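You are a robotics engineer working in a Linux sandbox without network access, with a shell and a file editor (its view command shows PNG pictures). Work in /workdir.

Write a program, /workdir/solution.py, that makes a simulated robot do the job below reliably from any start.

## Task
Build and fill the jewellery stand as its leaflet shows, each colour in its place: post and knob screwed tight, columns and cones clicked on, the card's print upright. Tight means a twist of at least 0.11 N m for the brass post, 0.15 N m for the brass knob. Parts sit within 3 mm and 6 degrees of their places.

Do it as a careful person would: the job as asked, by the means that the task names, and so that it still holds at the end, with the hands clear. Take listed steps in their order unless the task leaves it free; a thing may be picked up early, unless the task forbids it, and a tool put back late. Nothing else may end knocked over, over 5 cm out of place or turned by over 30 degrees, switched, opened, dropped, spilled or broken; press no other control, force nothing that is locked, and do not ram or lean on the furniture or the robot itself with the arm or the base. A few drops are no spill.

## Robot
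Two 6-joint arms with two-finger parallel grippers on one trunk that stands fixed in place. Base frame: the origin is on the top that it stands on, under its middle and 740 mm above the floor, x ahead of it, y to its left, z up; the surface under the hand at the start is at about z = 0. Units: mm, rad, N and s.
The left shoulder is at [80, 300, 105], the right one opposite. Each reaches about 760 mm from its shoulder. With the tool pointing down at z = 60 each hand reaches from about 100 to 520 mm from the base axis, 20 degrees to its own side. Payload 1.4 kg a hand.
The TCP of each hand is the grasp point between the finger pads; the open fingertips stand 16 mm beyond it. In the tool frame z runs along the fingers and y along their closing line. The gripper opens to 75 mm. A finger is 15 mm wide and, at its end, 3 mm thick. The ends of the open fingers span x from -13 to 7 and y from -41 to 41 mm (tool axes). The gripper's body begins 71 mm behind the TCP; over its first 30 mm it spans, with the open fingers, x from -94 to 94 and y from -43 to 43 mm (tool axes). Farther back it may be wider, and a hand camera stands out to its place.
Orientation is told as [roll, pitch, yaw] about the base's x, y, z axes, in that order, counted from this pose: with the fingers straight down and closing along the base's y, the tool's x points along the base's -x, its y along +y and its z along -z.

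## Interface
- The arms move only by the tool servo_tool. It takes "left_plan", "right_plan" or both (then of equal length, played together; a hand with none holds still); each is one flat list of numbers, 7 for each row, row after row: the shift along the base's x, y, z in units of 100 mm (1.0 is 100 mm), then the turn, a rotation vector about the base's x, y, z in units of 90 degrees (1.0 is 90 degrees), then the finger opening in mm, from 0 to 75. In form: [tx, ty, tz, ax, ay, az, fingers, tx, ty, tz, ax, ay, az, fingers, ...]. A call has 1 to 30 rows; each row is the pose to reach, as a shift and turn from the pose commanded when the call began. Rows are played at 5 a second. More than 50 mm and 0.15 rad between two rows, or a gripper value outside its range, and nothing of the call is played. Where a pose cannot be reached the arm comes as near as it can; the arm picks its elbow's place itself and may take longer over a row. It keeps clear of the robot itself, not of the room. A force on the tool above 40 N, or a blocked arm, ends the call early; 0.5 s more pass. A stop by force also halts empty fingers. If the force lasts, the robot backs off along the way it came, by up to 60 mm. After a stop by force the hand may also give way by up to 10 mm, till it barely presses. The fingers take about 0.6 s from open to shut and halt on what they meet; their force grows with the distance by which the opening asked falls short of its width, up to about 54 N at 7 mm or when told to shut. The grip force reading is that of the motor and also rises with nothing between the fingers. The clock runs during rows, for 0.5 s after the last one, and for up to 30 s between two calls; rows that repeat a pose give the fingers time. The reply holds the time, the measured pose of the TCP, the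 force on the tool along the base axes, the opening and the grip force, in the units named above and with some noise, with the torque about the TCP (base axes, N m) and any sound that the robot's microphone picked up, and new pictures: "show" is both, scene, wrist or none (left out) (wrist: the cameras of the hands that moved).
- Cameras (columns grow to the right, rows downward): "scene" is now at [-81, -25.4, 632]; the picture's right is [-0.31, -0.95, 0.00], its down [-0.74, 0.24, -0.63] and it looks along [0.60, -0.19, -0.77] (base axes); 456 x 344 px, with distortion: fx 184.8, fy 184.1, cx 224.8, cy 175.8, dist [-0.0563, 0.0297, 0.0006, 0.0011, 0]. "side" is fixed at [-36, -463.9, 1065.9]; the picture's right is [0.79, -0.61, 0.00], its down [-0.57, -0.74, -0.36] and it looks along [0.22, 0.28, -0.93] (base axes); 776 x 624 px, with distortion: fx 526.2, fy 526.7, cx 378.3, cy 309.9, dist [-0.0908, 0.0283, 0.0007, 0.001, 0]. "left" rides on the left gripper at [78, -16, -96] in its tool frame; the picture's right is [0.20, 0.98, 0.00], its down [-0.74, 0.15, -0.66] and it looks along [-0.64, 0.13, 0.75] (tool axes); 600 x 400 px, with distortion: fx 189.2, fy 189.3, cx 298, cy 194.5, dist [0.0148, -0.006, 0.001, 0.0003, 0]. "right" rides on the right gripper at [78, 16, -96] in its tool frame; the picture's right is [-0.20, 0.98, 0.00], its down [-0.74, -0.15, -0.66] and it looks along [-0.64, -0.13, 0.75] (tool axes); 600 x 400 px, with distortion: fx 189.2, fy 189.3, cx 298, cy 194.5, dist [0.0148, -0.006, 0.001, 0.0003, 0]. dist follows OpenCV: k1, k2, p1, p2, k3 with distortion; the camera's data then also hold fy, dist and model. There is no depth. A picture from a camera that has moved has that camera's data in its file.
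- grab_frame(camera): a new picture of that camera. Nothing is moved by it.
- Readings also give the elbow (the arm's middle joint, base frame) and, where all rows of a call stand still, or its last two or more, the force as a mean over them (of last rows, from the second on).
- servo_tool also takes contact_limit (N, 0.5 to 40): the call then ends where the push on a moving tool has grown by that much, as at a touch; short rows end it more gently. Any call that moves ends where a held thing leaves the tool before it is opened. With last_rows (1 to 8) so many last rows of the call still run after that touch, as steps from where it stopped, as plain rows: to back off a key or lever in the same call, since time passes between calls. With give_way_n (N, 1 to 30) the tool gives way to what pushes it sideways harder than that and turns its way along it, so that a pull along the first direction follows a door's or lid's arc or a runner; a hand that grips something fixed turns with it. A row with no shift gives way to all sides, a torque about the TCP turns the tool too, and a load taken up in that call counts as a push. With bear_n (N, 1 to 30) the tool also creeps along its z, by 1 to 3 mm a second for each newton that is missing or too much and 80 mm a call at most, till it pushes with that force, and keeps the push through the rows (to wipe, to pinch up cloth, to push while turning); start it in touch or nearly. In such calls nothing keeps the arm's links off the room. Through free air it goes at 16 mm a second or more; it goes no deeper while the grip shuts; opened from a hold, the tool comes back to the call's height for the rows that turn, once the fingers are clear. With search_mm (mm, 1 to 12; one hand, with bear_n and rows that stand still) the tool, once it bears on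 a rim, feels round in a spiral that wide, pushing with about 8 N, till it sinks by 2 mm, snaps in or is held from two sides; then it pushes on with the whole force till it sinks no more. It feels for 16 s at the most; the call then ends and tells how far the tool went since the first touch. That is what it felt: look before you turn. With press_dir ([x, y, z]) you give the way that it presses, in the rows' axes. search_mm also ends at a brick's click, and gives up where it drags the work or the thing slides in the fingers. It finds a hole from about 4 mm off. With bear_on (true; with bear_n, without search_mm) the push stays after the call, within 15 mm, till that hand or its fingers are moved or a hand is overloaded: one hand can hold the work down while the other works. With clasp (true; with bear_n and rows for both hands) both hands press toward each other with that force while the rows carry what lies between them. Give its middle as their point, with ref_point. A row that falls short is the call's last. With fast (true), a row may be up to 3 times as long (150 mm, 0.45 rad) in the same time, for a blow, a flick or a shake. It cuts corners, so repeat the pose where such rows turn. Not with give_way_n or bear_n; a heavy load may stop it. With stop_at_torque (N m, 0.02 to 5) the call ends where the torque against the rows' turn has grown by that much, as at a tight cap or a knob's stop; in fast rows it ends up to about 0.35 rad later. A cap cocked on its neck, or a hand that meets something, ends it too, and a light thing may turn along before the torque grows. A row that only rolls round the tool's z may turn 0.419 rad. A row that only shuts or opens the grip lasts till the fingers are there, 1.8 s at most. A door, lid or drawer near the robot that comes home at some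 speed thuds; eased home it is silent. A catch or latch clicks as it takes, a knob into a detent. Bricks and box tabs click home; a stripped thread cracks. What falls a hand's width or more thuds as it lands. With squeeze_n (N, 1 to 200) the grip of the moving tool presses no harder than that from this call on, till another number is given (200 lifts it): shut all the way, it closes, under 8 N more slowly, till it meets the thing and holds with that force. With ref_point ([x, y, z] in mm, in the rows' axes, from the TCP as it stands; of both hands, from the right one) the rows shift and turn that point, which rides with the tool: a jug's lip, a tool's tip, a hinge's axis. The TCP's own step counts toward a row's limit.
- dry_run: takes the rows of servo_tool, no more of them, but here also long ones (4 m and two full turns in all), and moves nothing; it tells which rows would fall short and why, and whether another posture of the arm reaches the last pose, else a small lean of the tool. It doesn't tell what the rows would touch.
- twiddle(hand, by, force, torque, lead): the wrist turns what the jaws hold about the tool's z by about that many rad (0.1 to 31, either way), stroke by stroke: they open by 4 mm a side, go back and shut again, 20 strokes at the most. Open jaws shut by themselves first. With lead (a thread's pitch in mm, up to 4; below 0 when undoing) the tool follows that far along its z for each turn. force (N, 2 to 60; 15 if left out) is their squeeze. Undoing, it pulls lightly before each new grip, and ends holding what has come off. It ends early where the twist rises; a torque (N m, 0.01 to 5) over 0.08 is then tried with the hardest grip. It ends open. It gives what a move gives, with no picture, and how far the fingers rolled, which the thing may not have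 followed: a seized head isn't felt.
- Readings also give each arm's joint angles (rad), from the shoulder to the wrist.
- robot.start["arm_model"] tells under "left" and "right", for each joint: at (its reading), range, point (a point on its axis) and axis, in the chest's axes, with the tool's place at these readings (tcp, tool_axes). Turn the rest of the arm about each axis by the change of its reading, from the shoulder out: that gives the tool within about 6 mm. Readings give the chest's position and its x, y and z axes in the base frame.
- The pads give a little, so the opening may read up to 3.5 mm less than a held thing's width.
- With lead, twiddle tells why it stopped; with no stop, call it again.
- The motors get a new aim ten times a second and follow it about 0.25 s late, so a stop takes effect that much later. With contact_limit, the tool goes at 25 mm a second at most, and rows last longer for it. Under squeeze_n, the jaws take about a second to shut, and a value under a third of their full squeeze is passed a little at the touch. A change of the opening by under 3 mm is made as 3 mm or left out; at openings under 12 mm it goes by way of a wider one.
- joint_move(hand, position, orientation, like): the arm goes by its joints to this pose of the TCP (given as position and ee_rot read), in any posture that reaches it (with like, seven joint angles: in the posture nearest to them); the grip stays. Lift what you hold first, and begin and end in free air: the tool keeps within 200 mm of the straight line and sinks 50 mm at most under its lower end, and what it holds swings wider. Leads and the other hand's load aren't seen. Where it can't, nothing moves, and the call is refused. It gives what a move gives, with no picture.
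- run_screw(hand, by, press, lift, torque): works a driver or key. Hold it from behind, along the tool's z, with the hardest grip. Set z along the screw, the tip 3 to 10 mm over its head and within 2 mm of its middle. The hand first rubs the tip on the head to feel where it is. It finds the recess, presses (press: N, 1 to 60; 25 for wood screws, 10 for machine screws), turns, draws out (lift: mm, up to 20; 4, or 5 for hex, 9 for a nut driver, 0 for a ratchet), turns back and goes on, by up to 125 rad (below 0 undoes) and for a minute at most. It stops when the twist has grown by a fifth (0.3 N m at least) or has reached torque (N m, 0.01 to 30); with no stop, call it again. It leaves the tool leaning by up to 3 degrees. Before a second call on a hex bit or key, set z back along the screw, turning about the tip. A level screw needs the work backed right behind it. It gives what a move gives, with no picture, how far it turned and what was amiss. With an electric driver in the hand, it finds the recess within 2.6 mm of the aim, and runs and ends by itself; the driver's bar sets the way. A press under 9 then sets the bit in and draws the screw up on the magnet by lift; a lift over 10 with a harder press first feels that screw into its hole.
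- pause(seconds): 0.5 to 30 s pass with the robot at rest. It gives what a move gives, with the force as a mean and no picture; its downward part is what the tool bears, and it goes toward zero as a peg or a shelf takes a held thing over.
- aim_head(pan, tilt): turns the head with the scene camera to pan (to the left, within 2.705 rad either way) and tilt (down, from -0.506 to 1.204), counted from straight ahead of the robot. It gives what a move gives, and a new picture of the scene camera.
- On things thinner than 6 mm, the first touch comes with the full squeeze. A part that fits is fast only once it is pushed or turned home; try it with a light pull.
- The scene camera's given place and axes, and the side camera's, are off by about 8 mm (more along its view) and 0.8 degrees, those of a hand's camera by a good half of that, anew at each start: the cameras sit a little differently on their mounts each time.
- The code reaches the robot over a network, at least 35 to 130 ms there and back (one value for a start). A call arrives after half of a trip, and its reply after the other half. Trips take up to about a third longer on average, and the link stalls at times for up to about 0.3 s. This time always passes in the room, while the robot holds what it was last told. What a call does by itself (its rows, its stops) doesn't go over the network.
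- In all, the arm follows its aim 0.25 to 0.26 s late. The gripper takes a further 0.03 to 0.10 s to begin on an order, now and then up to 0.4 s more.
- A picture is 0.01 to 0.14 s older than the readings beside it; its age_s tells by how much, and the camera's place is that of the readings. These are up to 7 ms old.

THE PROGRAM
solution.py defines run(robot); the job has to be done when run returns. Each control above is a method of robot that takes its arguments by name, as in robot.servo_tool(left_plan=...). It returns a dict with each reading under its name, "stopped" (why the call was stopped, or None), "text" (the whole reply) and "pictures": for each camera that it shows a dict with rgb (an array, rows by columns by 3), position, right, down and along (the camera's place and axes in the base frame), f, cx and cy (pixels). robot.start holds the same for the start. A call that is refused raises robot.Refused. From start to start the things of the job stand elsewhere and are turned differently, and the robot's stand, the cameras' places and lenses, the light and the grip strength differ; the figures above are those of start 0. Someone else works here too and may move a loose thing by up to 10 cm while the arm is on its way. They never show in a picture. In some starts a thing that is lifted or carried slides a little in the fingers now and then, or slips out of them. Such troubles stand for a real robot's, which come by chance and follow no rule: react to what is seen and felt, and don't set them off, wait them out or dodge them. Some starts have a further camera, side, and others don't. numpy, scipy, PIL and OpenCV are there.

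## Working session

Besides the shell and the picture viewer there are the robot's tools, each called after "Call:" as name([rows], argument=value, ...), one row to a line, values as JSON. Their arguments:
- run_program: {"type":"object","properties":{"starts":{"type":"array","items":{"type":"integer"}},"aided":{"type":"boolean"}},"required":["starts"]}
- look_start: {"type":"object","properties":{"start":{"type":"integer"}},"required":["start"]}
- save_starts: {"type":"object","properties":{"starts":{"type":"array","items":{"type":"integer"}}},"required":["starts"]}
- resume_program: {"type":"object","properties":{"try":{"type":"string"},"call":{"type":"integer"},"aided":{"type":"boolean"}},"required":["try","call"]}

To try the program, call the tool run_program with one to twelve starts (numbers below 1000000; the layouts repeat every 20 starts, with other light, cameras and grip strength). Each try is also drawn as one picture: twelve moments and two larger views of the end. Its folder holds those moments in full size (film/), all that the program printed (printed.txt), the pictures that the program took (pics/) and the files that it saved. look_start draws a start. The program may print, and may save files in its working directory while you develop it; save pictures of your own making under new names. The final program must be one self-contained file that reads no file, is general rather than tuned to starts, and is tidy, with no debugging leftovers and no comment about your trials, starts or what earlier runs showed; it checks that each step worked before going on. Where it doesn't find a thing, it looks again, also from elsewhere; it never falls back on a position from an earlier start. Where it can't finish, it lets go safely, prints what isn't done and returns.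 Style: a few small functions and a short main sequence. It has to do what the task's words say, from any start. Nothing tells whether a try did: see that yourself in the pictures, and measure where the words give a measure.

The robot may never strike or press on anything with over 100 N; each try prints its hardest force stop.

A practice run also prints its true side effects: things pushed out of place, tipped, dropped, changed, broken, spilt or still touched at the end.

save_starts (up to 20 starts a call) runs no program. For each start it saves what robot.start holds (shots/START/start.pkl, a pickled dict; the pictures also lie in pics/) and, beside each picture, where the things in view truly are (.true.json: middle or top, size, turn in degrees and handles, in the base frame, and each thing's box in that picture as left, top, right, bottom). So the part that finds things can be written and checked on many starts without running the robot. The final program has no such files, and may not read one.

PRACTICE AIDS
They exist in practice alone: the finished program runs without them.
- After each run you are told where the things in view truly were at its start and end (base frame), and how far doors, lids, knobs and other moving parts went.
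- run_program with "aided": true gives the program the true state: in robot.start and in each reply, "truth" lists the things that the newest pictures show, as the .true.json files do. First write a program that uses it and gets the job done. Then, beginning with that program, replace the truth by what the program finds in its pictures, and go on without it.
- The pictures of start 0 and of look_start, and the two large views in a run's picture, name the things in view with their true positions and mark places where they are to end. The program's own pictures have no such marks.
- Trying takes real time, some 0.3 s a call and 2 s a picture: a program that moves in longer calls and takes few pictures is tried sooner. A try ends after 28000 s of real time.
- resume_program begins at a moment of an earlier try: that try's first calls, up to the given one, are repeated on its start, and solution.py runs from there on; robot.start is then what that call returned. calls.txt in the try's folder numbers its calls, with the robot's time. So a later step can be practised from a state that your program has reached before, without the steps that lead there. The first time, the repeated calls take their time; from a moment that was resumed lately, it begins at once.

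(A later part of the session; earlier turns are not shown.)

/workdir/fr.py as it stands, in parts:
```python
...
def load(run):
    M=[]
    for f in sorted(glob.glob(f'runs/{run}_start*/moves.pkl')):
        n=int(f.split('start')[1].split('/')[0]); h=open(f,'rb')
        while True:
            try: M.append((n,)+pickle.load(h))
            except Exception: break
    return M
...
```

```bash
cd /workdir; cat src/h_steps.py src/z_main.py; cat ed.py lg.sh
```

```text
# ---------------------------------------------------------------- the leaflet's steps

THREAD, CLICK = "thread", "click"
PUSHES = (15, 21, 27, 33)    # N, tried in turn till a part clicks
# Where to try, forward and to the left, till a part goes onto its peg; the first try is meant to miss.
NUDGES = [(0, 5), (0, 0), (-1.5, 0), (1.5, 0), (0, 1.5), (0, -1.5), (0, 0), (-3, 0), (3, 0),
          (-1.5, 2), (1.5, -2), (1.5, 2), (-1.5, -2), (-4.5, 0), (4.5, 0)]


class Step:
    """A part and its place on the base.

    peg is the height of what it goes over there, and rest how high it stays till its fastening is made.
    """

    def __init__(self, name, place, peg, rest=0.0, fastening=None):
        self.piece = next(part.piece(name) for part in kit() if part.piece(name)).at((place, EYE))
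        self.peg, self.rise, self.rest, self.fastening = peg, peg + 12, rest, fastening


def leaflet_steps():
    steps = [Step("post", POST_PLACE, 10.4, 3.9, THREAD), Step("dish", POST_PLACE + UP * 90.3, 14),
             Step("knob", POST_PLACE + UP * 92.6, 11.5, 6, THREAD)]
    steps += [Step("column", place, 19.5, 4, CLICK) for place in COLUMN_PLACES]
    for height, colours in ((0, ("red", "blue")), (16, ("yellow", "white")), (32, ("green", "purple"))):
        steps += [Step(colour + " bangle", place + UP * height, 81.5 - height) for colour, place in zip(colours, COLUMN_PLACES)]
    steps += [Step("cone", place, 7.9, 4, CLICK) for place in CONE_PLACES]
    steps += [Step(colour + " ring", place + UP * 10.5, 33.5) for colour, place in zip(("gold", "pink", "teal"), CONE_PLACES)]
    return steps + [Step("card", CARD_PLACE, 11.4)]


def fetch(cell, step):
    """Gets the part into the right hand, by way of the table if its first grip does not suit its place.

    Returns the tool poses that put it there.
    """
    for _ in range(3):
        if not cell.arm.held:
            pick(cell, step)
        stances = cell.arm is cell.right and ways_to_stand(cell, compose(cell.gauge.base, step.piece.pose), step.rise)
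        if stances and not (step.fastening and abs(heading(stances[0][1])[1] - BEST_LEAN) > 0.45):
            return stances
        set_aside(cell)
    raise Trouble(f"no grip on the {step.piece.name} suits its place")


def aim(cell, step, stance, felt=0.0):
    """Corrects the tool pose that has the held part on its place, from the newest picture of both.

    A picture leaves the distance in doubt: felt is how much higher than it shows the part has met its place.
    """
    arm = cell.right
    view = arm.view()
    base = cell.sight_base(view, [arm.held.carried(arm.pose)])
    if not base:
        raise Trouble("the base is not where it was")
    sight_held(cell, view)
    position, R = tool_for(arm.held, compose(base, step.piece.pose), heading(stance[1])[0])
    ray = R @ (arm.mount[0] - arm.held.pose[0])
    return position + felt * ray / ray[2], R


def shifted(stance, forward_left):
    return stance[0] + about(2, heading(stance[1])[0]) @ vec(*forward_left, 0), stance[1]


def stance_below(arm, stance):
    """The pose, shifted sideways to where the held part is."""
    return stance[0] + level(arm.miss(stance, arm.held.pose[0])), stance[1]


def draw_along(arm, stance, height):
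    """Draws the card, which stands on an end of its slot, to and fro till it drops. Returns its new height."""
    for shift in np.r_[-1.5:-8:-1.5, -3:8:1.5]:
        arm.slide(lifted(shifted(stance, (shift, 0)), height - 6), pace=2, touch=True)
        say("    draw", shift, arm.miss(stance, arm.held.pose[0]) @ about(2, heading(stance[1])[0])) #D
        if arm.miss(stance, arm.held.pose[0])[2] < height - 3.5:
            return lower(arm, stance_below(arm, stance), height - 3, 0)
    return height


def engage(cell, step, stance):
    """Feels for the top of the peg, and then for the way onto it. Returns the corrected pose for the place."""
    arm, felt = cell.right, 0.0
    tried = stance = aim(cell, step, stance)
    for nudge in NUDGES:
        arm.slide(lifted(tried, step.peg + 4), pace=8, show="wrist")
        stance = aim(cell, step, stance, felt)
        tried = shifted(stance, nudge)
        arm.settle(lifted(tried, step.peg + 3), arm.held.pose[0])
        height = lower(arm, tried, step.peg, step.rest)
        say("  peck", nudge, "at", arm.miss(stance, arm.held.pose[0]) @ about(2, heading(stance[1])[0]), "depth %.1f felt %.1f" % (step.peg - height, felt), brief(arm.reply)) #D
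        if nudge is NUDGES[0] or height > step.peg + 2:
            say("  touching", arm.miss(aim(cell, step, stance), arm.held.pose[0]) @ about(2, heading(stance[1])[0])) #D
            felt += np.clip(height - step.peg, -5, 5)
            tried = lifted(tried, np.clip(height - step.peg, -2, 5))
            continue
        if step.piece.shape is CARD and 4 < height < step.peg - 2:
            height = draw_along(arm, tried, height)
        if height < step.rest + min(0.5 * (step.peg - step.rest), 4):
            seen = aim(cell, step, stance) #D
            say("  engaged", arm.miss(seen, arm.held.pose[0]) @ about(2, heading(stance[1])[0]), "ray", (lambda r: r / r[2])(seen[1] @ (arm.mount[0] - arm.held.pose[0]) @ about(2, heading(stance[1])[0]))) #D
            if np.linalg.norm(level(arm.miss(aim(cell, step, stance, felt), arm.held.pose[0]))) < 6:
                return stance_below(arm, stance)
    raise Trouble(f"the {step.piece.name} does not go on")


def lay(cell, step, stance):
    """Lowers the held hoop over its column or cone, and centres it there."""
    arm = cell.right
    arm.slide(lifted(aim(cell, step, stance), step.peg + 4), pace=8, show="wrist")
    stance = aim(cell, step, stance)
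    arm.settle(lifted(stance, step.peg + 3), arm.held.pose[0], 1.5)
    felt = lower(arm, stance, step.peg, 0)
    say("  laid", arm.miss(stance, arm.held.pose[0]), brief(arm.reply)) #D
    if felt > 8:
        raise Trouble(f"the {step.piece.name} does not go down")
    if step.piece.shape is BANGLE:
        arm.slide(lifted(stance, felt + 3), pace=8, show="wrist")
        first = stance #D
        stance = aim(cell, step, stance, felt)
        say("  second", (stance[0] - first[0]) @ about(2, heading(stance[1])[0]), "felt %.1f" % felt, "yaw %.2f" % (heading(stance[1])[0] - yaw_of(cell.gauge.base[1]))) #D
        arm.settle(lifted(stance, 1.5), arm.held.pose[0])
        say("  centred", arm.miss(stance, arm.held.pose[0]), brief(arm.reply)) #D


def click_on(arm, stance, clicks):
    """Presses the held part down, harder and harder, till the arm has heard more clicks or it withstands a light pull."""
    foot = arm.held.pose[0]
    for force in PUSHES:
        if arm.clicks == clicks:
            arm.exert(arm.joints_for(stance), point=foot, force=force)
            say("  press", force, arm.miss(stance, foot), brief(arm.reply)) #D
    if arm.clicks == clicks:
        arm.exert(arm.joints_for(stance), point=foot, force=-10)
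        say("  pull", arm.miss(stance, foot), brief(arm.reply)) #D
        if arm.miss(stance, foot)[2] > 3:
            raise Trouble(f"the {arm.held.name} does not click on")


def put(cell, step):
    """Fetches the part and leaves it on its place, or on its thread."""
    stances = fetch(cell, step)
    say("put", step.piece.name, "t%.0f" % cell.right.reply["time"]) #D
    stance = cell.reach(stances, step.rise, PUSHES[-2] * (step.fastening == CLICK), show="wrist")
    clicks = cell.right.clicks
    stance = (lay if step.piece.shape in (BANGLE, RING) else engage)(cell, step, stance)
    if step.fastening == CLICK:
        click_on(cell.right, stance, clicks)
    let_go(cell)


def sight_placed(cell, step, view):
    """The fit of a part about its place in a view, or None if it is not to be seen there."""
    base = cell.sight_base(view, [step.piece.carried(cell.gauge.base)])
    if not base:
        return None
    sideways, upward = (2, 0.4) if step.piece.shape in (BANGLE, RING) else (0.5, 3)
    doubt = spread(sideways, sideways, upward, 0.01, 0.01, 0.02)
    fit = locate(view, [step.piece.at(ORIGIN)], compose(base, step.piece.pose), doubt, [t.carried(base) for t in cell.built])
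    say("  placed", step.piece.name, fit.matched, fit.open, np.kron(np.eye(2), base[1]).T @ fit.change * SC) #D
    keep("placed", view, pieces=[step.piece.at(ORIGIN)], pose=compose(base, step.piece.pose), doubt=doubt, others=[t.carried(base) for t in cell.built]) #D
    return fit if fit.share > 0.4 and fit.matched[0] > 12 else None


def card_in_slot(cell, view):
    """Whether a view from the front shows the card in its slot: it hides the far rail and not the near one."""
    base = cell.sight_base(view, [Thing("card", CARD, "light", CARD_PLACE).carried(cell.gauge.base)])
    if not base or (apply(inverse(base), view.pose[0]) - CARD_PLACE)[1] > -50:
        return False
    near, far = ([CARD_PLACE + (x, y, z) for x in range(-15, 16, 3)] for y, z in ((-6.8, 7), (5, 11)))
    near, far = (sample(view.likeness("brass"), view.project(apply(base, rail))).mean() for rail in (near, far))
    say("  rails", near, far) #D
    return near - far > 0.4


def in_place(cell, step, raised=0.0):
    """Whether the part stands on its place, or no more than raised above it. It looks from elsewhere before it says no."""
    spot = apply(cell.gauge.base, step.piece.pose[0])
    for turn in (None, 0.5, -0.5):
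        view = cell.right.view() if turn is None else cell.look(cell.right, spot, turn, 0.3, spot[2] + 170)
        if step.piece.shape is CARD:
            right = card_in_slot(cell, view)
        else:
            fit = sight_placed(cell, step, view)
            right = fit and np.hypot(*fit.change[:2]) < 2.4 and -3.5 < fit.change[2] < raised + 2.7
        if right:
            return True
    return False


def widest_stroke(cell, thing):
    """The lean and the yaws, in clockwise order, of the widest turn that the hand can make round a thing."""
    arm, foot, strokes = cell.right, thing.pose[0], []
    yaws = np.arctan2(*(foot - arm.foot)[1::-1]) + np.arange(1.65, -1.66, -0.1)
    for lean in (0, 0.1, 0.2, 0.3):
        costs = costs_on(cell, arm, thing, [GRIPS[thing.shape].tool(foot, yaw, lean) for yaw in yaws], 0)
        barred = np.r_[-1, np.flatnonzero(costs >= 100), len(yaws)]
        widest = np.argmax(np.diff(barred))
        strokes.append((lean, yaws[barred[widest] + 1:barred[widest + 1]]))
    return max(strokes, key=lambda stroke: len(stroke[1]))


def withstands_twist(arm):
    """Twists the gripped part on, well beyond the twist asked for plus the wrist's friction; tells whether it is tight."""
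    arm.relax()
    arm.grip(0, squeeze_n=200)
    for _ in range(8):
        before = arm.q[5]
        twist = arm.exert(arm.q, torque=0.6)[arm.side + "_moment"][2]
        say("  twist", "%.0f" % ((arm.q[5] - before) * 1e3), brief(arm.reply)) #D
        if not 0.008 < arm.q[5] - before < 0.036:
            break
    return twist > 0.3


def tighten(cell, step):
    """Screws down the part that stands on its thread, stroke by stroke, till it is tight."""
    arm, grip = cell.right, GRIPS[step.piece.shape]
    thing = step.piece.carried(lifted(cell.gauge.base, step.rest))
    lean, yaws = widest_stroke(cell, thing)
    say("tighten", step.piece.name, lean, len(yaws), "t%.0f" % arm.reply["time"]) #D
    if len(yaws) < 8:
        raise Trouble(f"there is no room to turn the {thing.name}")

    def stroke(foot):
        return arm.joints_for(stacked([grip.tool(foot, yaw, lean) for yaw in yaws]))

    foot, rise, arm.opening = thing.pose[0], rise_over(thing) + 6, grip.opening
    poses, costs = grips_on(cell, arm, thing, rise)
    arm.slide(cell.reach(ranked(poses, costs.ravel()), rise), pace=10)
    for _ in range(900 // len(yaws)):
        arm.follow(stroke(foot)[np.argmin(np.abs(stroke(foot) - arm.q).sum(1))::-1], show="wrist")
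        fit = sight_placed(cell, step, arm.view())
        foot = fit.pose[0] if fit else foot
        arm.settle(grip.tool(foot, yaws[0], lean), within=1.2)
        arm.grip(0, squeeze_n=28)
        if abs(arm.width - grip.width) > 4.5:
            arm.grip(grip.opening)
            raise Trouble(f"the fingers have not got the {thing.name}")
        stopped = arm.follow(stroke(foot - UP * 1.5)[1:], touch=True, stop_at_torque=0.15)["stopped"]
        say("  stroke", arm.miss(grip.tool(foot, heading(arm.pose[1])[0], lean)), "%.2f" % (yaws[0] - heading(arm.pose[1])[0]), brief(arm.reply)) #D
        tight = (stopped or not fit or fit.change[2] < 1.2) and withstands_twist(arm)
        arm.relax()
        arm.grip(grip.opening)
        if tight:
            return cell.withdraw(show="wrist")
    raise Trouble(f"the {thing.name} does not get tight")


def assemble(cell, step):
    """Does one step of the leaflet, or what an earlier attempt has left of it."""
    loose = step.rest if step.fastening == THREAD else 0
    if not (cell.part_at(step.piece) and in_place(cell, step, loose)):
        put(cell, step)
        if not in_place(cell, step, loose):
            raise Trouble(f"the {step.piece.name} is not on its place")
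    if step.fastening == THREAD:
        tighten(cell, step)
        if not in_place(cell, step):
            raise Trouble(f"the {step.piece.name} is not screwed right down")
    cell.loose.remove(cell.part_at(step.piece))
    cell.built.append(step.piece)


# ---------------------------------------------------------------- the job

def recover(cell):
    """After trouble, gets the hand empty and clear and makes sure of the base."""
    arm = cell.arm
    arm.relax()
    if arm.held and arm.width < 0.8:
        say("DROPPED", arm.held.name, arm.pose[0]) #D
        cell.give_back(arm, dropped=True)
    if not arm.held and arm.opening == 0:
        arm.grip(min(arm.width + 20, 75))
    cell.withdraw()
    if arm is cell.right and cell.gauge.base:
        cell.check_base()
    if arm.held and arm.held.shape is not CARD:
        set_aside(cell)


def persist(cell, action, *arguments, attempts=7):
    """Does an action, and again after trouble."""
    for attempt in range(attempts):
        try:
            if attempt:
                recover(cell)
            return action(cell, *arguments)
        except (Trouble, cell.robot.Refused) as trouble:
            say("TROUBLE", repr(trouble)[:300], "t%.0f" % cell.arm.reply["time"]) #D
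            reason = str(trouble)
    raise Trouble(reason)


def finish(cell):
    """Leaves the hands empty and clear of the work."""
    if cell.arm.held or cell.arm.opening == 0:
        recover(cell)
    if cell.arm.held:
        set_aside(cell)
    cell.withdraw()
    cell.park()


def run(robot):
    cell, steps = Cell(robot), leaflet_steps()
    try:
        persist(cell, Cell.survey, attempts=3)
        while steps:
            persist(cell, assemble, steps[0])
            steps.pop(0)
    except Trouble as trouble:
        print(f"Stopped: {trouble}. Not done: {', '.join(step.piece.name for step in steps)}.")
    with contextlib.suppress(Trouble):
        persist(cell, finish, attempts=3)
    say("END", len(steps), "t%.0f" % cell.arm.reply["time"], "cpu %.0f" % __import__("time").process_time()) #D
def sub(p, *pairs):
    s=open(p).read()
    for a,b in pairs:
        assert a in s, (p, a)
        s=s.replace(a,b)
    open(p,'w').write(s)
def between(p, a, b, new):
    s=open(p).read(); i=s.index(a); j=s.index(b, i) if b else len(s)
    open(p,'w').write(s[:i]+new+s[j:])
#!/bin/bash
# lg.sh RUN START [from-pattern] [count]
grep -v "^  found\|gauge slab True\|gauge .* bangle\|reach 0 lack [-0-7]\|settled [0-3]" runs/$1_start$2/dbg.txt | sed -n "/${3:-pick}/,\$p" | sed 's/  */ /g; s/\[ /[/g; s/ \]/]/g' | cut -c1-170 | head -${4:-60}
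```

```bash
cd /workdir; grep "TROUBLE\|FAILED\|CRASH\|DROPPED\|SLID\|END" runs/017_start{0,1,2,4,17,18}/dbg.txt | cut -c1-150 | sed 's/runs.017_//; s/dbg.txt://'
```

```text
start0/TROUBLE Trouble('the fingers do not get down beside the blue bangle') t977
start0/TROUBLE Trouble('the fingers do not get down beside the white bangle') t1142
start0/TROUBLE Trouble('the fingers do not get down beside the purple bangle') t1385
start0/END [] t2057 cpu 162
start1/TROUBLE Trouble('the knob is not where it was') t458
start1/TROUBLE Trouble('the yellow bangle is not on its place') t1255
start1/  held [29] [44] [  0.8  -0.3  -0.1   1.5 -25.8   0.2] SLID [39] [  2.6  -0.3  -2.2  -0.4 -87.7   0.5] w 22.3
start1/END [] t2170 cpu 170
start2/TROUBLE Trouble('the red bangle does not go down') t1031
start2/TROUBLE Trouble('the yellow bangle is not on its place') t1311
start2/TROUBLE Trouble('the fingers have not got the white bangle') t1405
start2/TROUBLE Trouble('the fingers have not got the white bangle') t1440
start2/TROUBLE Trouble('the white bangle is not to be found') t1595
start2/TROUBLE Trouble('the purple bangle is not on its place') t1936
start2/END [] t2590 cpu 204
start4/TROUBLE Trouble('the fingers do not get down beside the red bangle') t894
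start4/TROUBLE Trouble('the red bangle is not on its place') t1016
start4/TROUBLE Trouble('the fingers do not get down beside the purple bangle') t1451
start4/TROUBLE Trouble('the arm fell short') t1650
start4/TROUBLE Trouble('the gold ring is not on its place') t1894
start4/TROUBLE Trouble('the gold ring is not on its place') t1948
start4/TROUBLE Trouble('the gold ring is not on its place') t2003
start4/TROUBLE Trouble('the gold ring is not on its place') t2057
start4/FAILED gold ring the gold ring is not on its place
start4/END ['gold ring'] t2383 cpu 176
start17/TROUBLE Trouble('the red bangle is not on its place') t951
start17/TROUBLE Trouble('the yellow bangle is not on its place') t1134
start17/TROUBLE Trouble('the gold ring is not on its place') t1784
start17/TROUBLE Trouble('the pink ring is not where it was') t1845
start17/END [] t2045 cpu 171
start18/  held [57] [130] [ 0.2 -0.2  1.9 -1.9 14.9  0.7] SLID [172] [10.4 -0.1 34.  -4.6 13.2  1.5] w 47.8
start18/TROUBLE Trouble('stopped in row 7 (right hand): the held thing left the tool; the commanded pose is now the measured one') t8
start18/DROPPED column [ 390.2 -341.7  158.8]
start18/TROUBLE Trouble('the column is not where it was') t990
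start18/TROUBLE Trouble('the fingers have not got the column') t1052
start18/TROUBLE Trouble('the column does not go on') t1203
start18/FAILED column the column does not go on
start18/TROUBLE Trouble('the yellow bangle is not on its place') t1427
start18/TROUBLE Trouble('the gold ring is not on its place') t2050
start18/  held [14] [21] [-2.4  0.3 -0.4 -1.6  7.9 -0.3] SLID [63] [ -8.3   0.1   8.8   2.6 438.4  -4.4] w 21.6
start18/END ['column'] t2375 cpu 210
```

```bash
cd /workdir; for s in 0 1 2 4 17 18; do echo == $s; grep "^put .*bangle\|  second\|  centred\|  placed .*bangle\|  laid" runs/017_start$s/dbg.txt | sed 's/  */ /g; s/\[ /[/g; s/ \]/]/g; s/ t[0-9]* F.*//' | awk '/^put/{printf "\n%s ", $2; next} /laid/{next} {printf "|%s", $0}' | sed 's/placed [a-z]* bangle/P/g' | cut -c1-330; done
```

```text
== 0

red | second [1.6 1.9 -1.8] felt 0.4 yaw 2.49| centred [0.1 0.9 1.9]| P [152] [199] [-2.7 -0.7 -0.4 -6.7 -9.5 0.2]| P [65] [93] [-2.1 -0.2 0. 0.7 -3.6 -0.]
blue | second [-1. -0.4 -1.4] felt 1.6 yaw 0.92| centred [1.7 0.1 2.5]| P [181] [211] [0.2 0.7 -0.2 1.1 16.4 -0.1]
yellow | second [3.1 -0.7 -3.2] felt -1.1 yaw 2.49| centred [0.4 -0.6 1.9]| P [143] [203] [-0. 2.4 0.1 4.2 -16.6 -0.1]| P [76] [111] [0.4 2.6 0.2 1.4 -4.2 0.]| P [146] [186] [-0.6 2.3 0.5 4.5 3.5 0.]
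white | second [1.4 -0.2 -3.6] felt 0.3 yaw 0.92| centred [1.1 -0.2 2.3]| P [141] [148] [0.8 1.8 0.2 -5.9 9.5 -0.]
green | second [0. 0.2 -1.5] felt 0.0 yaw 2.49| centred [0.3 -0. 1.7]| P [144] [217] [0.7 -0.4 -0.2 -5.9 -4.9 0.1]
purple | second [2.2 -1.5 -2.9] felt -0.8 yaw 0.92| centred [1.5 0.2 1.9]| P [203] [217] [1.4 1.8 -0.3 0.6 13.4 -0.2]
== 1

red | second [3. 0.3 -3.8] felt -1.0 yaw 2.52| centred [-0.6 0.1 2.7]| P [190] [208] [-1.4 0. -0.5 -10.8 -10.4 0.2]
blue | second [-1.4 0.7 0.7] felt 1.5 yaw 0.95| centred [-1.3 0.5 1.1]| P [208] [225] [-0.9 -2.4 -0.5 -4.1 4.3 -0.1]| P [130] [182] [-2.2 -1.7 -0.5 -0.2 -11. 0.2]| P [177] [193] [-0.9 -1.6 -0.7 -3.8 2.4 -0.1]
yellow | second [3.7 -0.6 -3.4] felt -1.2 yaw 2.52| centred [0.3 -0. 3.]| P [132] [203] [-2.2 2.4 -0. 5.4 -17. -0.1]| P [66] [105] [-1.8 2.5 0.1 0.7 0.3 -0.]| P [132] [176] [-2.9 1.9 0.2 -2.1 7.7 0.2]| P [60] [108] [-1.8 1.8 0.1 -2.3 -2.4 -0.]| P [68] [105] [-1.6 2.6 0.1 0.7 0. -0.]| P [121] [176] [-2.7 2. 0.3 -0.4 4.4 0.]
yellow | second [2.9 1.5 -2.1] felt -1.3 yaw 2.52| centred [-2.5 -0.1 1.2]| P [156] [217] [-0.2 -1.6 -0.2 1.4 -12.5 0.1]
white | second [-0.2 0.6 -1.2] felt 1.1 yaw 0.95| centred [0.3 -0.6 1.2]| P [140] [153] [-0.1 -0.3 0.3 -8.9 11.6 -0.2]
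green | second [1.9 -0.8 -3.4] felt -1.0 yaw 2.52| centred [0. -0.2 1.6]| P [152] [215] [-0.3 1.1 -0.2 -4. -2.5 0.]
purple | second [2.2 -0.5 -1.6] felt -0.9 yaw 0.68| centred [-0.2 -0.1 1.2]| P [195] [220] [1. 0.8 -0.3 5.8 13.6 -0.4]
== 2

red 
red | second [2.5 1. -2.] felt -0.7 yaw 2.32| centred [-0. 0. 1.4]| P [143] [209] [-1.1 0.8 -0.4 -4.4 -10.2 0.1]
blue | second [-1.8 0. 2.2] felt 2.1 yaw 1.01| centred [-0.3 -0.4 2.9]| P [187] [225] [-1.4 -2.2 -0.7 -3.4 0.5 -0.]| P [123] [191] [-1.3 -2.2 -0.2 -7. -13.7 0.1]| P [123] [192] [-1.5 -1.7 -0.2 5. 2.4 -0.]
yellow | second [2.5 0.7 -3.] felt -0.3 yaw 2.58| centred [0.6 2.2 2.]| P [139] [203] [-2.9 1.8 0.1 2.6 -8.2 -0.1]| P [122] [166] [-2.3 1.5 0.2 1.4 -7.2 0.]| P [142] [179] [-2.7 1.6 0.3 4.8 -0.7 -0.]| P [80] [157] [-2.8 1.6 -0. -6.6 3.1 0.]| P [120] [167] [-2.3 1.7 0.1 6. -7.5 -0.]| P [127] [181] [-2.6 1.6 0.3 2.6 0.4 -0.]
yellow | second [1.6 1.2 -1.5] felt -0.4 yaw 2.58| centred [0.2 -0.6 1.5]| P [180] [213] [0.1 0.4 0.1 7.4 -0.1 0.]
white | second [-1.9 0.4 3.3] felt 1.7 yaw 1.01| centred [0.2 0.4 0.3]| P [142] [163] [-2. 0.1 0.2 -7.5 8.5 -0.1]
green | second [2.5 -0.2 -3.1] felt -1.4 yaw 2.58| centred [0.1 0.6 1.7]| P [148] [212] [-1.4 0.9 -0.3 -6.5 -9.6 0.1]
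purple | second [2.8 -0.8 -3.4] felt -0.7 yaw 0.74| centred [1. -0.4 2.3]| P [165] [203] [1.9 1.8 -0.3 6.6 16.4 -0.3]| P [121] [185] [0.9 2.6 -0.4 0.3 -4.9 0.1]| P [136] [184] [2.4 1.9 -0.6 8.4 7.1 -0.2]| P [93] [143] [1.1 0.1 0. -5.5 -8.6 0.]
== 4

red | second [2.1 0.1 -2.3] felt -0.1 yaw 2.45| centred [1.1 -0.7 2.1]| P [160] [206] [1.2 2.7 -0.1 -1.5 -10.4 -0.2]| P [163] [179] [0.8 2.4 -0.6 -15.6 -0.9 0.2]| P [127] [184] [0.8 3.2 -0.1 2.1 9.7 -0.]| P [124] [158] [0.9 2.7 -0.3 -11.9 0.4 0.]| P [172] [182] [0.5 2.5 -0.6 -14.3 -0.4 0.1]| P [114] [175] [0.4 2.6 -0.2 -9.8 7.2 
red | second [1.8 1. -1.6] felt -1.1 yaw 2.45| centred [-0.5 -0.1 1.5]| P [156] [215] [-0.2 2. -0.4 7.4 -6.5 -0.1]
blue | second [-0.6 0.8 -0.2] felt 2.0 yaw 0.88| centred [-0.3 -0.4 1.5]| P [194] [223] [-1.4 -1.6 -0.6 2.3 17.2 -0.4]
yellow | second [3.1 -0.3 -2.7] felt -0.6 yaw 2.45| centred [0.6 -0.3 2.2]| P [147] [207] [-0.6 2.3 0.1 4.4 -10.6 -0.1]
white | second [-0.4 1.4 1.1] felt 1.2 yaw 0.88| centred [0.7 -0.1 1.5]| P [137] [156] [-0.8 0.2 0.2 -7.6 10.7 -0.1]
green | second [1.9 -0.5 -1.8] felt -0.2 yaw 2.45| centred [-0. -0.3 1.8]| P [136] [219] [0.3 -0.8 -0.1 -7.5 -6.1 0.2]
purple | second [3.3 -0.2 -2.5] felt -1.5 yaw 0.88| centred [-0.4 0.3 1.6]| P [177] [215] [0.7 1.6 -0.4 -2.9 14.6 -0.2]
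== 17

red | second [-0.8 1.5 0.4] felt 2.2 yaw 2.43| centred [-0.8 0.3 1.1]| P [180] [218] [0.3 -3. -0.5 -13.4 -12.4 0.3]| P [57] [69] [1.2 -2.7 -0. 1.9 0.3 -0.]| P [126] [170] [0.1 -2.4 -0.5 1.4 10.6 -0.1]| P [121] [148] [0.2 -2.3 -0.3 2.6 -7.9 0.]
blue | second [0.9 0.3 -2.1] felt -0.9 yaw 0.86| centred [0.6 0.3 1.5]| P [183] [212] [-1. 0.9 -0.3 -3.5 14. 0.]
yellow | second [2.7 0.2 -2.2] felt -0.6 yaw 2.43| centred [0.5 0.4 2.6]| P [136] [207] [-2.2 1.2 0.1 5.8 -17.7 -0.1]| P [125] [163] [-2.1 1.3 0.2 8.9 -9.6 0.]| P [128] [180] [-2.7 0.7 0.2 -4.3 4.1 0.1]| P [80] [106] [-2.3 1. 0.1 -2. -2.1 0.]| P [131] [163] [-2.2 1.4 0.2 11.7 -5.8 -0.]| P [123] [180] [-2.8 0.7 0.3 -2.4 5.6 0.1]
yellow | second [3.2 0.4 -1.9] felt -1.1 yaw 2.43| centred [-0.1 0.3 2.]| P [142] [211] [-1.1 1.5 0.2 3.2 -17.8 0.1]
white | second [-1. 0. -1.2] felt 1.6 yaw 0.86| centred [0.2 -0.7 2.]| P [129] [142] [0.4 -0.2 0.2 -4.7 7.5 -0.1]
green | second [2.3 -0.3 -3.] felt -0.7 yaw 2.43| centred [0.7 -0.6 1.5]| P [136] [200] [-0.2 1.6 -0.3 -8. -6.8 0.1]
purple | second [1.4 -0.2 -1.5] felt -1.0 yaw 0.86| centred [0.1 0.1 1.2]| P [205] [220] [0.3 0.4 -0.1 -2.5 14.5 -0.1]
== 18

red | second [-3.2 0.2 2.2] felt 2.4 yaw 2.46| centred [0.4 0.5 1.3]| P [150] [206] [1.8 -1.3 -0.9 -11.2 -2.9 0.3]
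blue | second [1.2 -0.7 -1.9] felt -1.0 yaw 0.89| centred [-0.1 0. 2.3]| P [286] [342] [0.2 0.9 -0.8 -14. 19.7 -0.]
yellow | second [3.3 -0.6 -4.] felt -0.7 yaw 2.46| centred [0.9 1.2 2.4]| P [119] [204] [-1.7 2.8 -0. 3.7 -20.1 -0.2]| P [111] [166] [-1.9 2.9 0.1 2.3 -4.7 0.]| P [90] [178] [-1.6 2.4 0.1 -5.1 -4.6 0.2]| P [63] [160] [-2.1 2.6 0. -4.2 -0.4 0.]| P [113] [168] [-1.8 2.8 0.2 4.6 -5.6 0.]| P [109] [181] [-1.6 2.2 0.1 -7.2 -1.9 0.1]
yellow | second [3.8 0.3 -3.1] felt -0.9 yaw 2.46| centred [-0.2 0.5 1.7]| P [135] [211] [-1.2 1.5 0.1 -2.2 -17.6 0.]
white | second [-0.8 -0.1 -0.] felt 0.8 yaw 0.89| centred [-0.6 -0.1 0.5]| P [150] [166] [-1.3 -0.4 -0.6 -11.5 11.8 -0.]
green | second [2.6 -0.4 -3.4] felt -1.2 yaw 2.46| centred [0.4 -0.5 2.4]| P [142] [218] [-0.2 0.1 -0.2 -4.3 0.6 0.]
purple | second [0.4 -1. -0.2] felt -0.2 yaw 0.89| centred [0.4 -0.5 2.]| P [312] [336] [0.7 0. -0.6 -22.6 20.7 -0.2]
```

```bash
cd /workdir; cat > an2.py <<'E'
import re,sys,glob,numpy as np
np.set_printoptions(precision=1,suppress=True,linewidth=200)
rows=[]
num=lambda s:[float(x) for x in re.findall(r'-?\d+\.?\d*',s)]
for f in sorted(glob.glob(f'runs/{sys.argv[1]}_start*/dbg.txt')):
    L=open(f).read().split('\n')
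    for i,l in enumerate(L):
        if l.startswith('put '): name=l.split()[1]
        if l.startswith('  second'):
            a=num(l); sec=np.array(a[:3]); felt,yaw=a[3:5]
            c=next(num(x)[:3] for x in L[i:] if x.startswith('  centred'))
            p=next((num(x) for x in L[i:] if x.startswith('  placed')),None)
            if not p: continue
            p=np.array(p[2:4]); R=np.array([[np.cos(yaw),np.sin(yaw)],[-np.sin(yaw),np.cos(yaw)]])
            by=-np.pi/2; Rb=np.array([[np.cos(by),np.sin(by)],[-np.sin(by),np.cos(by)]])
            cm=R@Rb@np.array(c[:2])
            rows.append((name,felt,*sec[:2],*(R@p),*cm))
A=np.array([r[1:] for r in rows])
for n in 'red blue yellow white green purple'.split():
    B=np.array([r[1:] for r in rows if r[0]==n]); 
    print(n,len(B),'mean',B.mean(0),'sd',B.std(0))
X=np.c_[np.ones(len(A)),A[:,0],A[:,5]]
c=np.linalg.lstsq(X,A[:,3],rcond=None)[0]; print('fwd',c,(A[:,3]-X@c).std())
X=np.c_[np.ones(len(A)),A[:,1],A[:,5]]
c=np.linalg.lstsq(X,A[:,3],rcond=None)[0]; print('fwd vs second',c,(A[:,3]-X@c).std())
X=np.c_[np.ones(len(A)),A[:,0],A[:,1],A[:,5]]
c=np.linalg.lstsq(X,A[:,3],rcond=None)[0]; print('fwd vs both',c,(A[:,3]-X@c).std())
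X=np.c_[np.ones(len(A)),A[:,2],A[:,6]]
c=np.linalg.lstsq(X,A[:,4],rcond=None)[0]; print('lat',c,(A[:,4]-X@c).std(), A[:,4].std())
E
python3 an2.py 017
```

```text
red 7 mean [0.3 1.  0.9 0.3 0.1 0.1 0.1] sd [1.4 2.  0.6 1.6 1.7 0.4 0.6]
blue 6 mean [ 0.9 -0.5  0.1 -0.9  0.2  0.   0.1] sd [1.3 1.1 0.5 1.5 0.6 0.8 0.6]
yellow 10 mean [-0.8  3.   0.2  1.9 -0.4  0.3  0.1] sd [0.3 0.6 0.7 1.3 0.9 1.  0.8]
white 6 mean [ 1.1 -0.5  0.3 -0.1  0.5  0.4  0. ] sd [0.5 1.  0.5 1.  0.7 0.5 0.4]
green 6 mean [-0.8  1.9 -0.3  0.4 -0.2  0.  -0.3] sd [0.5 0.9 0.3 0.9 0.5 0.3 0.4]
purple 6 mean [-0.9  2.1 -0.7  1.5 -0.   0.4  0.2] sd [0.4 0.9 0.5 0.8 0.3 0.6 0.4]
fwd [ 0.3 -1.   1.3] 0.6400773717208206
fwd vs second [-0.5  0.7  1.1] 0.5385020882937849
fwd vs both [-0.3 -0.3  0.5  1.2] 0.5155547275440966
lat [-0.1  0.4  0.9] 0.7270483180642141 0.9811298848767686
```

```bash
cd /workdir; for s in 0 1 2 4 17 18; do echo == $s; grep "^put .*ring\|  placed .*ring\|  laid" runs/017_start$s/dbg.txt | sed -n '/ring/,$p' | sed 's/  */ /g; s/\[ /[/g; s/ \]/]/g; s/ t[0-9]* F.*//' | awk '/^put/{printf "\n%s ", $2; next} {printf "|%s", $0}' | sed 's/placed [a-z]* ring/P/g' | cut -c1-260; done; ./lg.sh 017 2 "put red" 40
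```

```text
== 0

gold | laid [-0.9 0.4 1.4]| P [63] [81] [-2.1 0.4 0.2 3.6 4.4 -0.1]
pink | laid [1.4 -2. 2.4]| P [71] [84] [0.5 2.1 0.1 -1.6 -0. 0.]
teal | laid [-0.3 0.3 2.7]| P [57] [81] [-1.7 1. 0.1 -1.8 -0.8 -0.]
== 1

gold | laid [0.4 -0.6 1.5]| P [64] [84] [-0.4 1.7 0.2 3.1 4.3 -0.]
pink | laid [-1.1 -0.7 2.9]| P [66] [77] [-2. 1.3 0.1 -1.4 -1.7 0.]| P [53] [84] [-1.9 1.1 0. -1.4 -3.9 0.]
teal | laid [0.7 0.9 1.1]| P [74] [86] [-0.5 1.4 0.1 -1.3 -1.4 0.]
== 2

gold | laid [-0.2 -0.3 0.7]| P [66] [85] [0.1 0.5 0.1 3.4 2.7 -0.]
pink | laid [-1.5 -0.1 2.3]| P [71] [86] [-1.3 0.5 0.2 -0.4 0.6 0.]
teal | laid [0.5 -0.4 2.2]| P [65] [83] [1.8 0.3 0. 0.1 4.2 0.]
== 4

gold | laid [-0.3 0.9 1.7]| P [61] [76] [-2.7 1.2 0.2 2.4 3.2 -0.]| P [66] [77] [-2.7 1.3 0.1 1.7 1.7 -0.]| P [74] [81] [-1.8 2. 0.2 3.8 -0.8 -0.]| P [73] [90] [-2.4 1.5 0.1 1. -1. 0.]| P [64] [76] [-2.8 1.3 0.2 2.1 2.2 -0.]| P [79] [81] [-1.8 2. 0.2 4. -0.5 -
gold | laid [-0.6 0. 3.]| P [59] [75] [-2.3 1.9 0.2 2.1 3.1 -0.]| P [66] [75] [-2.3 2. 0.1 1.1 2. -0.]| P [74] [80] [-1.5 2.6 0.2 3.3 -0.5 -0.]| P [81] [90] [-2. 2.1 0.1 1. -1.7 0.]| P [66] [75] [-2.3 2.1 0.1 1. 2.4 -0.]| P [75] [80] [-1.6 2.6 0.2 3.7 -0.8 -0.
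gold | laid [0.3 0.3 2.4]| P [56] [72] [-2.5 1.6 0.2 1.8 2.9 -0.]| P [62] [74] [-2.5 1.7 0.1 1.1 2.1 -0.]| P [76] [80] [-1.7 2.4 0.2 2.8 -0.7 -0.]| P [82] [91] [-2.3 2. 0.1 0.3 -1.6 0.]| P [61] [73] [-2.4 1.8 0.2 1.5 2.4 -0.]| P [77] [80] [-1.6 2.4 0.2 4.2 -0.
gold | laid [-0.4 -0.5 2.6]| P [59] [76] [-1.9 2.2 0.2 1.1 3.3 0.]| P [67] [77] [-2. 2.3 0.1 1.3 1.5 -0.]| P [73] [79] [-1.4 2.8 0.2 3.4 -1.5 -0.1]
pink | laid [-0.5 1. 2.5]| P [63] [76] [-2. 1.3 0.2 -0.5 3.3 0.]
teal | laid [-0.6 0.4 1.5]| P [63] [77] [0.1 1.9 0.2 -1.6 -1.3 0.]
== 17

gold | laid [0.4 0.7 1.4]| P [63] [74] [-1.8 1.8 0.2 1.9 3.7 -0.1]| P [71] [82] [-2. 1.5 0.1 0.9 3.7 -0.]| P [75] [78] [-1.7 2.2 0.2 3.2 0.7 -0.1]| P [84] [92] [-1.9 1.4 0.2 0.5 1.4 -0.]
pink | laid [0.7 -0.1 2.2]| P [62] [81] [-1.2 1.7 0.2 -0.6 2.5 0.]
teal | laid [1.3 -0.5 2.5]| P [73] [85] [-0.7 1.4 0.1 -0.2 0.7 0.]
== 18

gold | laid [0.3 -0.3 1.8]| P [70] [80] [-1. 2.6 0.2 1.7 3.9 -0.]| P [68] [82] [-1.1 2.5 0.1 1.5 0.9 -0.]| P [69] [72] [-0.3 3.3 0.2 2.8 -0.3 -0.1]| P [82] [89] [-1.1 2.7 0.1 -0. -1.7 0.]| P [68] [81] [-1.2 2.7 0.1 1.5 0.2 -0.]| P [72] [73] [-0.4 3.4 0.2 2.8 -
gold | laid [-0.5 0.9 1.9]| P [57] [70] [-2.3 1.5 0.2 1.7 2.5 -0.]| P [74] [85] [-1.9 1.2 0.2 3.3 1.9 -0.]
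pink | laid [0.7 0.1 1.5]| P [50] [70] [-1.1 2.4 0.3 -0.5 0.1 0.]| P [47] [82] [-0.9 2.2 0.1 -1.1 -0.6 0.]
teal | laid [1.1 1.5 4.6]| P [47] [60] [0.3 2.6 0.4 -4. 1.5 0.]| P [61] [83] [-0.5 2.4 0. -4.6 -2.6 -0.]| P [69] [82] [0.1 2.2 0.1 -4. 1.4 -0.]
put red bangle t1017
 held [173] [205] [-1.9 -0.3 3. -3.1 -13.2 0.8] [172] [-2.1 -0.3 3.4 -3.3 -16.3 0.8] w 68.1
 held [167] [205] [-1.9 -0.3 2.9 -4.2 -10.5 1.] [167] [-2.1 -0.3 3.2 -3.9 -14.3 1.] w 68.1
 sink 78.5 80.0 [3.3, 1.3, 1.2]
 sink 75.5 77.8 [3.0, 0.5, 2.0]
 sink 72.5 73.9 [1.8, 1.8, 0.3]
 sink 69.5 73.0 [2.5, 2.2, 1.1]
 laid [2.1 1.6 73.] t1031 F[2.5, 2.2, 1.1] M[-0.04, 0.08, 0.02] w68.1 f60 
TROUBLE Trouble('the red bangle does not go down') t1031
aside red bangle right [80. -585. 0.] gap 49
 held [182] [204] [-1.4 -0.5 2.1 -10.6 -2.1 2.5] [183] [-1.5 -0.6 2.3 -10.6 -3.5 2.5] w 68.1
 sink 11.0 13.1 [-0.5, -0.6, 1.7]
 sink 8.0 9.8 [-1.2, 0.4, 2.2]
 sink 5.0 7.0 [-0.4, 0.2, 2.6]
 sink 2.0 4.0 [-0.4, -0.3, 2.3]
 sink -1.0 2.6 [-1.6, 0.2, 4.1]
 sink -4.0 2.4 [-0.1, -0.5, 6.8]
pick red bangle right [81.1 -586.9 0.2] cost 0.5 t1057
 sight red bangle [254] [289] [-0.2 0.5 2. -5.2 4.2 0.3]
 sight red bangle [246] [285] [0. 0.5 -0.3 -0.9 3.5 -0.1]
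 settled 4 [0.4 -0.1 1.4] [-3. 3.2 -2. -12.3 -0.4 -2.]
 sink 14.5 16.4 [-0.7, 0.1, 1.7]
 sink 11.5 13.9 [-0.7, -0.5, 2.1]
 sink 8.5 10.2 [1.5, -0.4, 2.0]
 sink 5.5 7.5 [0.5, -1.1, 1.2]
 sink 2.5 4.0 [0.9, 0.4, 2.0]
 sink -0.5 0.2 [1.2, 0.9, 1.4]
 sink -3.5 -0.0 [2.0, -0.8, 6.9]
 sink -6.5 -0.1 [-0.3, 0.1, 7.8]
 floor 2.4
 down [-1.1 -0.5 -0.1] t1080 F[1.0, -3.6, -0.6] M[-0.02, 0.03, 0.03] w75.0 f0 
 shut t1082 F[-0.6, -3.0, -0.6] M[-0.04, 0.05, 0.06] w68.1 f60 
 held [168] [201] [-2.5 -0.3 2.5 14.4 -10. -2.7] [165] [-2.7 -0.3 2.8 15. -14.1 -2.7] w 68.1
put red bangle t1084
 held [173] [201] [-2.5 -0.3 2.6 11.1 -15.4 -2.] [170] [-2.8 -0.3 3.1 11.1 -20.6 -1.9] w 68.1
 held [169] [199] [-2.8 -0.3 2.9 14. -17.2 -2.5] [171] [-3. -0.3 3.4 14.3 -22. -2.5] w 68.1
 settled 4 [0.4 -0.4 0.3] [-2.8 -5.9 11.4 -11.9 -1.7 -4.2]
 sink 78.5 79.5 [0.2, -0.6, 0.9]
 sink 75.5 74.6 [1.6, 0.7, 0.9]
 sink 72.5 71.0 [-0.2, 0.5, 2.3]
```

```bash
cd /workdir; for s in 0 1 3 4 10 17; do echo == $s; grep "^tighten\|  twist\|  stroke" runs/017_start$s/dbg.txt | python3 -c "
import sys,re
for l in sys.stdin:
    n=re.findall(r'-?\d+\.?\d*',l)
    if l.startswith('tighten'): print('\n'+l.strip(),end=' ')
    elif 'stroke' in l: print('| S',n[3],'M'+n[10],'STOP' if 'stopped' in l else '',end=' ')
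    else: print(n[0]+'/'+n[7],end=' ')
"; done; python3 - <<'E'
import json,glob
f=sorted(glob.glob('/workdir/shots/0/*.true.json')+glob.glob('/workdir/shots/0/pics/*.true.json'))
print(f)
d=json.load(open(f[-1]))
for t in (d if isinstance(d,list) else d['things']): print({k:v for k,v in t.items() if k!='box'})
E
```

```text
== 0

tighten post 0 34 t115 | S 3.29 M0.06  | S 3.28 M0.06  | S 3.29 M0.07  | S 3.29 M0.05  | S 3.29 M0.05  | S 3.28 M0.03  | S 3.28 M0.09  | S 2.01 M-0.04  18/0.22 19/0.25 19/0.24 17/0.26 17/0.24 19/0.22 15/0.22 16/0.24 | S 0.27 M-0.02  6/0.48 
tighten knob 0 34 t430 | S 3.28 M0.1  | S 3.28 M0.06  | S 3.29 M0.06  | S 3.29 M0.07  | S 3.30 M0.07  | S 3.28 M0.07  | S 3.28 M0.05  | S 3.28 M0.05  | S 3.28 M0.08  | S 3.29 M0.06  | S 3.28 M0.04  | S 1.76 M0.01  21/0.21 19/0.25 14/0.29 18/0.28 17/0.25 14/0.3 14/0.3 9/0.27 | S 0.05 M0.0  17/0.25 11/0.27 10/0.28 13/0.32 10/0.3 11/0.29 10/0.3 10/0.27 | S 0.06 M0.07  23/0.27 16/0.24 14/0.24 12/0.33 11/0.32 10/0.37 10/0.34 10/0.27 | S 0.03 M0.06  25/0.21 17/0.24 12/0.28 8/0.33 == 1

tighten post 0 34 t144 | S 3.29 M0.06  | S 3.28 M0.06  | S 3.27 M0.05  | S 3.28 M0.08  | S 3.28 M0.06  | S 3.29 M0.05  | S 3.28 M0.08  | S 2.10 M-0.07  5/0.36 
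tighten knob 0 34 t535 | S 3.28 M0.08  | S 3.29 M0.07  | S 3.28 M0.08  | S 3.28 M0.07  | S 3.28 M0.05  | S 3.28 M0.06  | S 3.29 M0.08  | S 3.27 M0.04  | S 3.27 M0.06  | S 3.29 M0.07  | S 3.29 M0.05  | S 1.77 M0.02  19/0.2 16/0.25 12/0.26 16/0.31 16/0.28 12/0.31 9/0.27 11/0.31 == 3

tighten post 0 34 t170 | S 3.29 M0.06  | S 3.28 M0.07  | S 3.28 M0.11  | S 3.28 M0.06  | S 3.28 M0.03  | S 3.27 M0.02  | S 3.27 M0.04  | S 2.02 M-0.05  15/0.25 18/0.25 15/0.24 15/0.23 15/0.25 16/0.22 10/0.3 3/0.37 
tighten knob 0 34 t506 | S 3.28 M0.08  | S 3.27 M0.07  | S 3.28 M0.08  | S 3.28 M0.03  | S 3.28 M0.1  | S 3.28 M0.04  | S 3.28 M0.05  | S 3.28 M0.06  | S 3.27 M0.05  | S 3.28 M0.09  | S 3.28 M0.07  | S 1.81 M0.01  20/0.24 18/0.24 18/0.26 18/0.29 16/0.25 12/0.29 14/0.31 10/0.31 == 4

tighten post 0 34 t143 | S 3.29 M0.09  | S 3.30 M0.07  | S 3.28 M0.11  | S 3.28 M0.09  | S 3.28 M0.08  | S 3.28 M0.06  | S 3.29 M0.09  | S 2.12 M-0.06  7/0.5 
tighten knob 0 34 t465 | S 3.28 M0.07  | S 3.29 M0.1  | S 3.28 M0.08  | S 3.28 M0.08  | S 3.29 M0.08  | S 3.28 M0.06  | S 3.29 M0.08  | S 3.29 M0.05  | S 3.29 M0.05  | S 3.28 M0.11  | S 3.29 M0.06  33/0.09 39/0.08 | S 1.64 M-0.01  25/0.23 20/0.27 18/0.26 19/0.29 17/0.23 13/0.28 17/0.28 12/0.35 == 10

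tighten post 0 34 t130 | S 3.28 M0.04  | S 3.28 M0.07  | S 3.28 M0.06  | S 3.27 M0.06  | S 3.27 M0.05  | S 3.28 M0.12  | S 3.28 M0.05  | S 2.05 M-0.01  14/0.23 15/0.26 14/0.23 14/0.27 13/0.24 2/0.45 
tighten knob 0 34 t436 | S 3.29 M0.09  | S 3.27 M0.06  | S 3.27 M0.07  | S 3.27 M0.04  | S 3.27 M0.09  | S 3.28 M0.07  | S 3.28 M0.08  | S 3.28 M0.09  | S 3.27 M0.07  | S 3.28 M0.11  | S 3.27 M0.12  | S 1.87 M0.0  16/0.27 12/0.26 12/0.24 10/0.28 9/0.22 10/0.24 10/0.28 9/0.27 | S 0.05 M0.02  13/0.26 7/0.28 | S 0.04 M0.06  16/0.35 9/0.35 10/0.33 10/0.34 10/0.37 9/0.33 9/0.29 9/0.27 | S 0.05 M0.01  14/0.38 11/0.39 10/0.37 8/0.31 8/0.35 == 17

tighten post 0 34 t152 | S 3.28 M0.06  | S 3.28 M0.07  | S 3.28 M0.03  | S 3.28 M0.1  | S 3.28 M0.07  | S 3.28 M0.05  | S 3.29 M0.06  | S 2.04 M-0.1  14/0.24 16/0.24 16/0.28 3/0.42 
tighten knob 0 34 t464 | S 3.29 M0.07  | S 3.28 M0.09  | S 3.29 M0.07  | S 3.29 M0.09  | S 3.29 M0.07  | S 3.28 M0.08  | S 3.28 M0.1  | S 3.28 M0.05  | S 3.29 M0.06  | S 3.29 M0.07  | S 3.29 M0.1  | S 1.76 M0.01  17/0.28 18/0.26 17/0.28 13/0.3 16/0.3 14/0.31 12/0.28 12/0.33 ['/workdir/shots/0/pics/000_left.true.json', '/workdir/shots/0/pics/000_right.true.json', '/workdir/shots/0/pics/000_scene.true.json', '/workdir/shots/0/pics/000_side.true.json']
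{'name': 'marble base', 'centre': [284.0, -228.0, 19.0], 'size': [300.0, 170.0, 38.0], 'yaw': -83.0, 'tilt': 0, 'foot_top_z': [0.0, 38.0]}
{'name': 'red bangle', 'centre': [440.0, -31.0, 8.0], 'size': [70.0, 70.0, 16.0], 'yaw': -179.0, 'tilt': 0, 'foot_top_z': [0.0, 16.0]}
{'name': 'yellow bangle', 'centre': [246.0, -14.0, 8.0], 'size': [70.0, 70.0, 16.0], 'yaw': 174.0, 'tilt': 0, 'foot_top_z': [0.0, 16.0]}
{'name': 'green bangle', 'centre': [348.0, 115.0, 8.0], 'size': [70.0, 70.0, 16.0], 'yaw': -167.0, 'tilt': 0, 'foot_top_z': [0.0, 16.0]}
{'name': 'blue bangle', 'centre': [155.0, 117.0, 8.0], 'size': [70.0, 70.0, 16.0], 'yaw': 171.0, 'tilt': 0, 'foot_top_z': [0.0, 16.0]}
{'name': 'white bangle', 'centre': [536.0, 25.0, 8.0], 'size': [70.0, 70.0, 16.0], 'yaw': 177.0, 'tilt': 0, 'foot_top_z': [0.0, 16.0]}
{'name': 'purple bangle', 'centre': [351.0, 21.0, 8.0], 'size': [70.0, 70.0, 16.0], 'yaw': 177.0, 'tilt': 0, 'foot_top_z': [0.0, 16.0]}
{'name': 'gold ring', 'centre': [272.0, 124.0, 5.0], 'size': [24.0, 23.0, 10.0], 'yaw': 162.0, 'tilt': 0, 'foot_top_z': [0.0, 10.0]}
{'name': 'pink ring', 'centre': [446.0, 106.0, 5.0], 'size': [24.0, 23.0, 10.0], 'yaw': 150.0, 'tilt': 0, 'foot_top_z': [0.0, 10.0]}
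{'name': 'teal ring', 'centre': [152.0, 208.0, 5.0], 'size': [24.0, 23.0, 10.0], 'yaw': -168.0, 'tilt': 0, 'foot_top_z': [0.0, 10.0]}
{'name': 'trinket dish', 'centre': [305.0, -525.0, 8.0], 'size': [72.0, 72.0, 16.0], 'yaw': -170.0, 'tilt': 0, 'foot_top_z': [0.0, 17.0]}
{'name': 'price card', 'centre': [164.0, -647.0, 31.0], 'size': [60.0, 3.0, 45.0], 'yaw': -117.0, 'tilt': 0, 'foot_top_z': [8.0, 53.0]}
{'name': 'bangle column', 'centre': [446.0, -439.0, 41.0], 'size': [50.0, 50.0, 82.0], 'yaw': -54.0, 'tilt': 0, 'foot_top_z': [0.0, 82.0]}
{'name': 'bangle column', 'centre': [391.0, -604.0, 41.0], 'size': [50.0, 50.0, 82.0], 'yaw': -88.0, 'tilt': 0, 'foot_top_z': [0.0, 82.0]}
{'name': 'ring cone', 'centre': [155.0, -427.0, 22.0], 'size': [28.0, 27.0, 44.0], 'yaw': -103.0, 'tilt': 0, 'foot_top_z': [0.0, 44.0]}
{'name': 'ring cone', 'centre': [311.0, -429.0, 22.0], 'size': [28.0, 27.0, 44.0], 'yaw': -114.0, 'tilt': 0, 'foot_top_z': [0.0, 44.0]}
```

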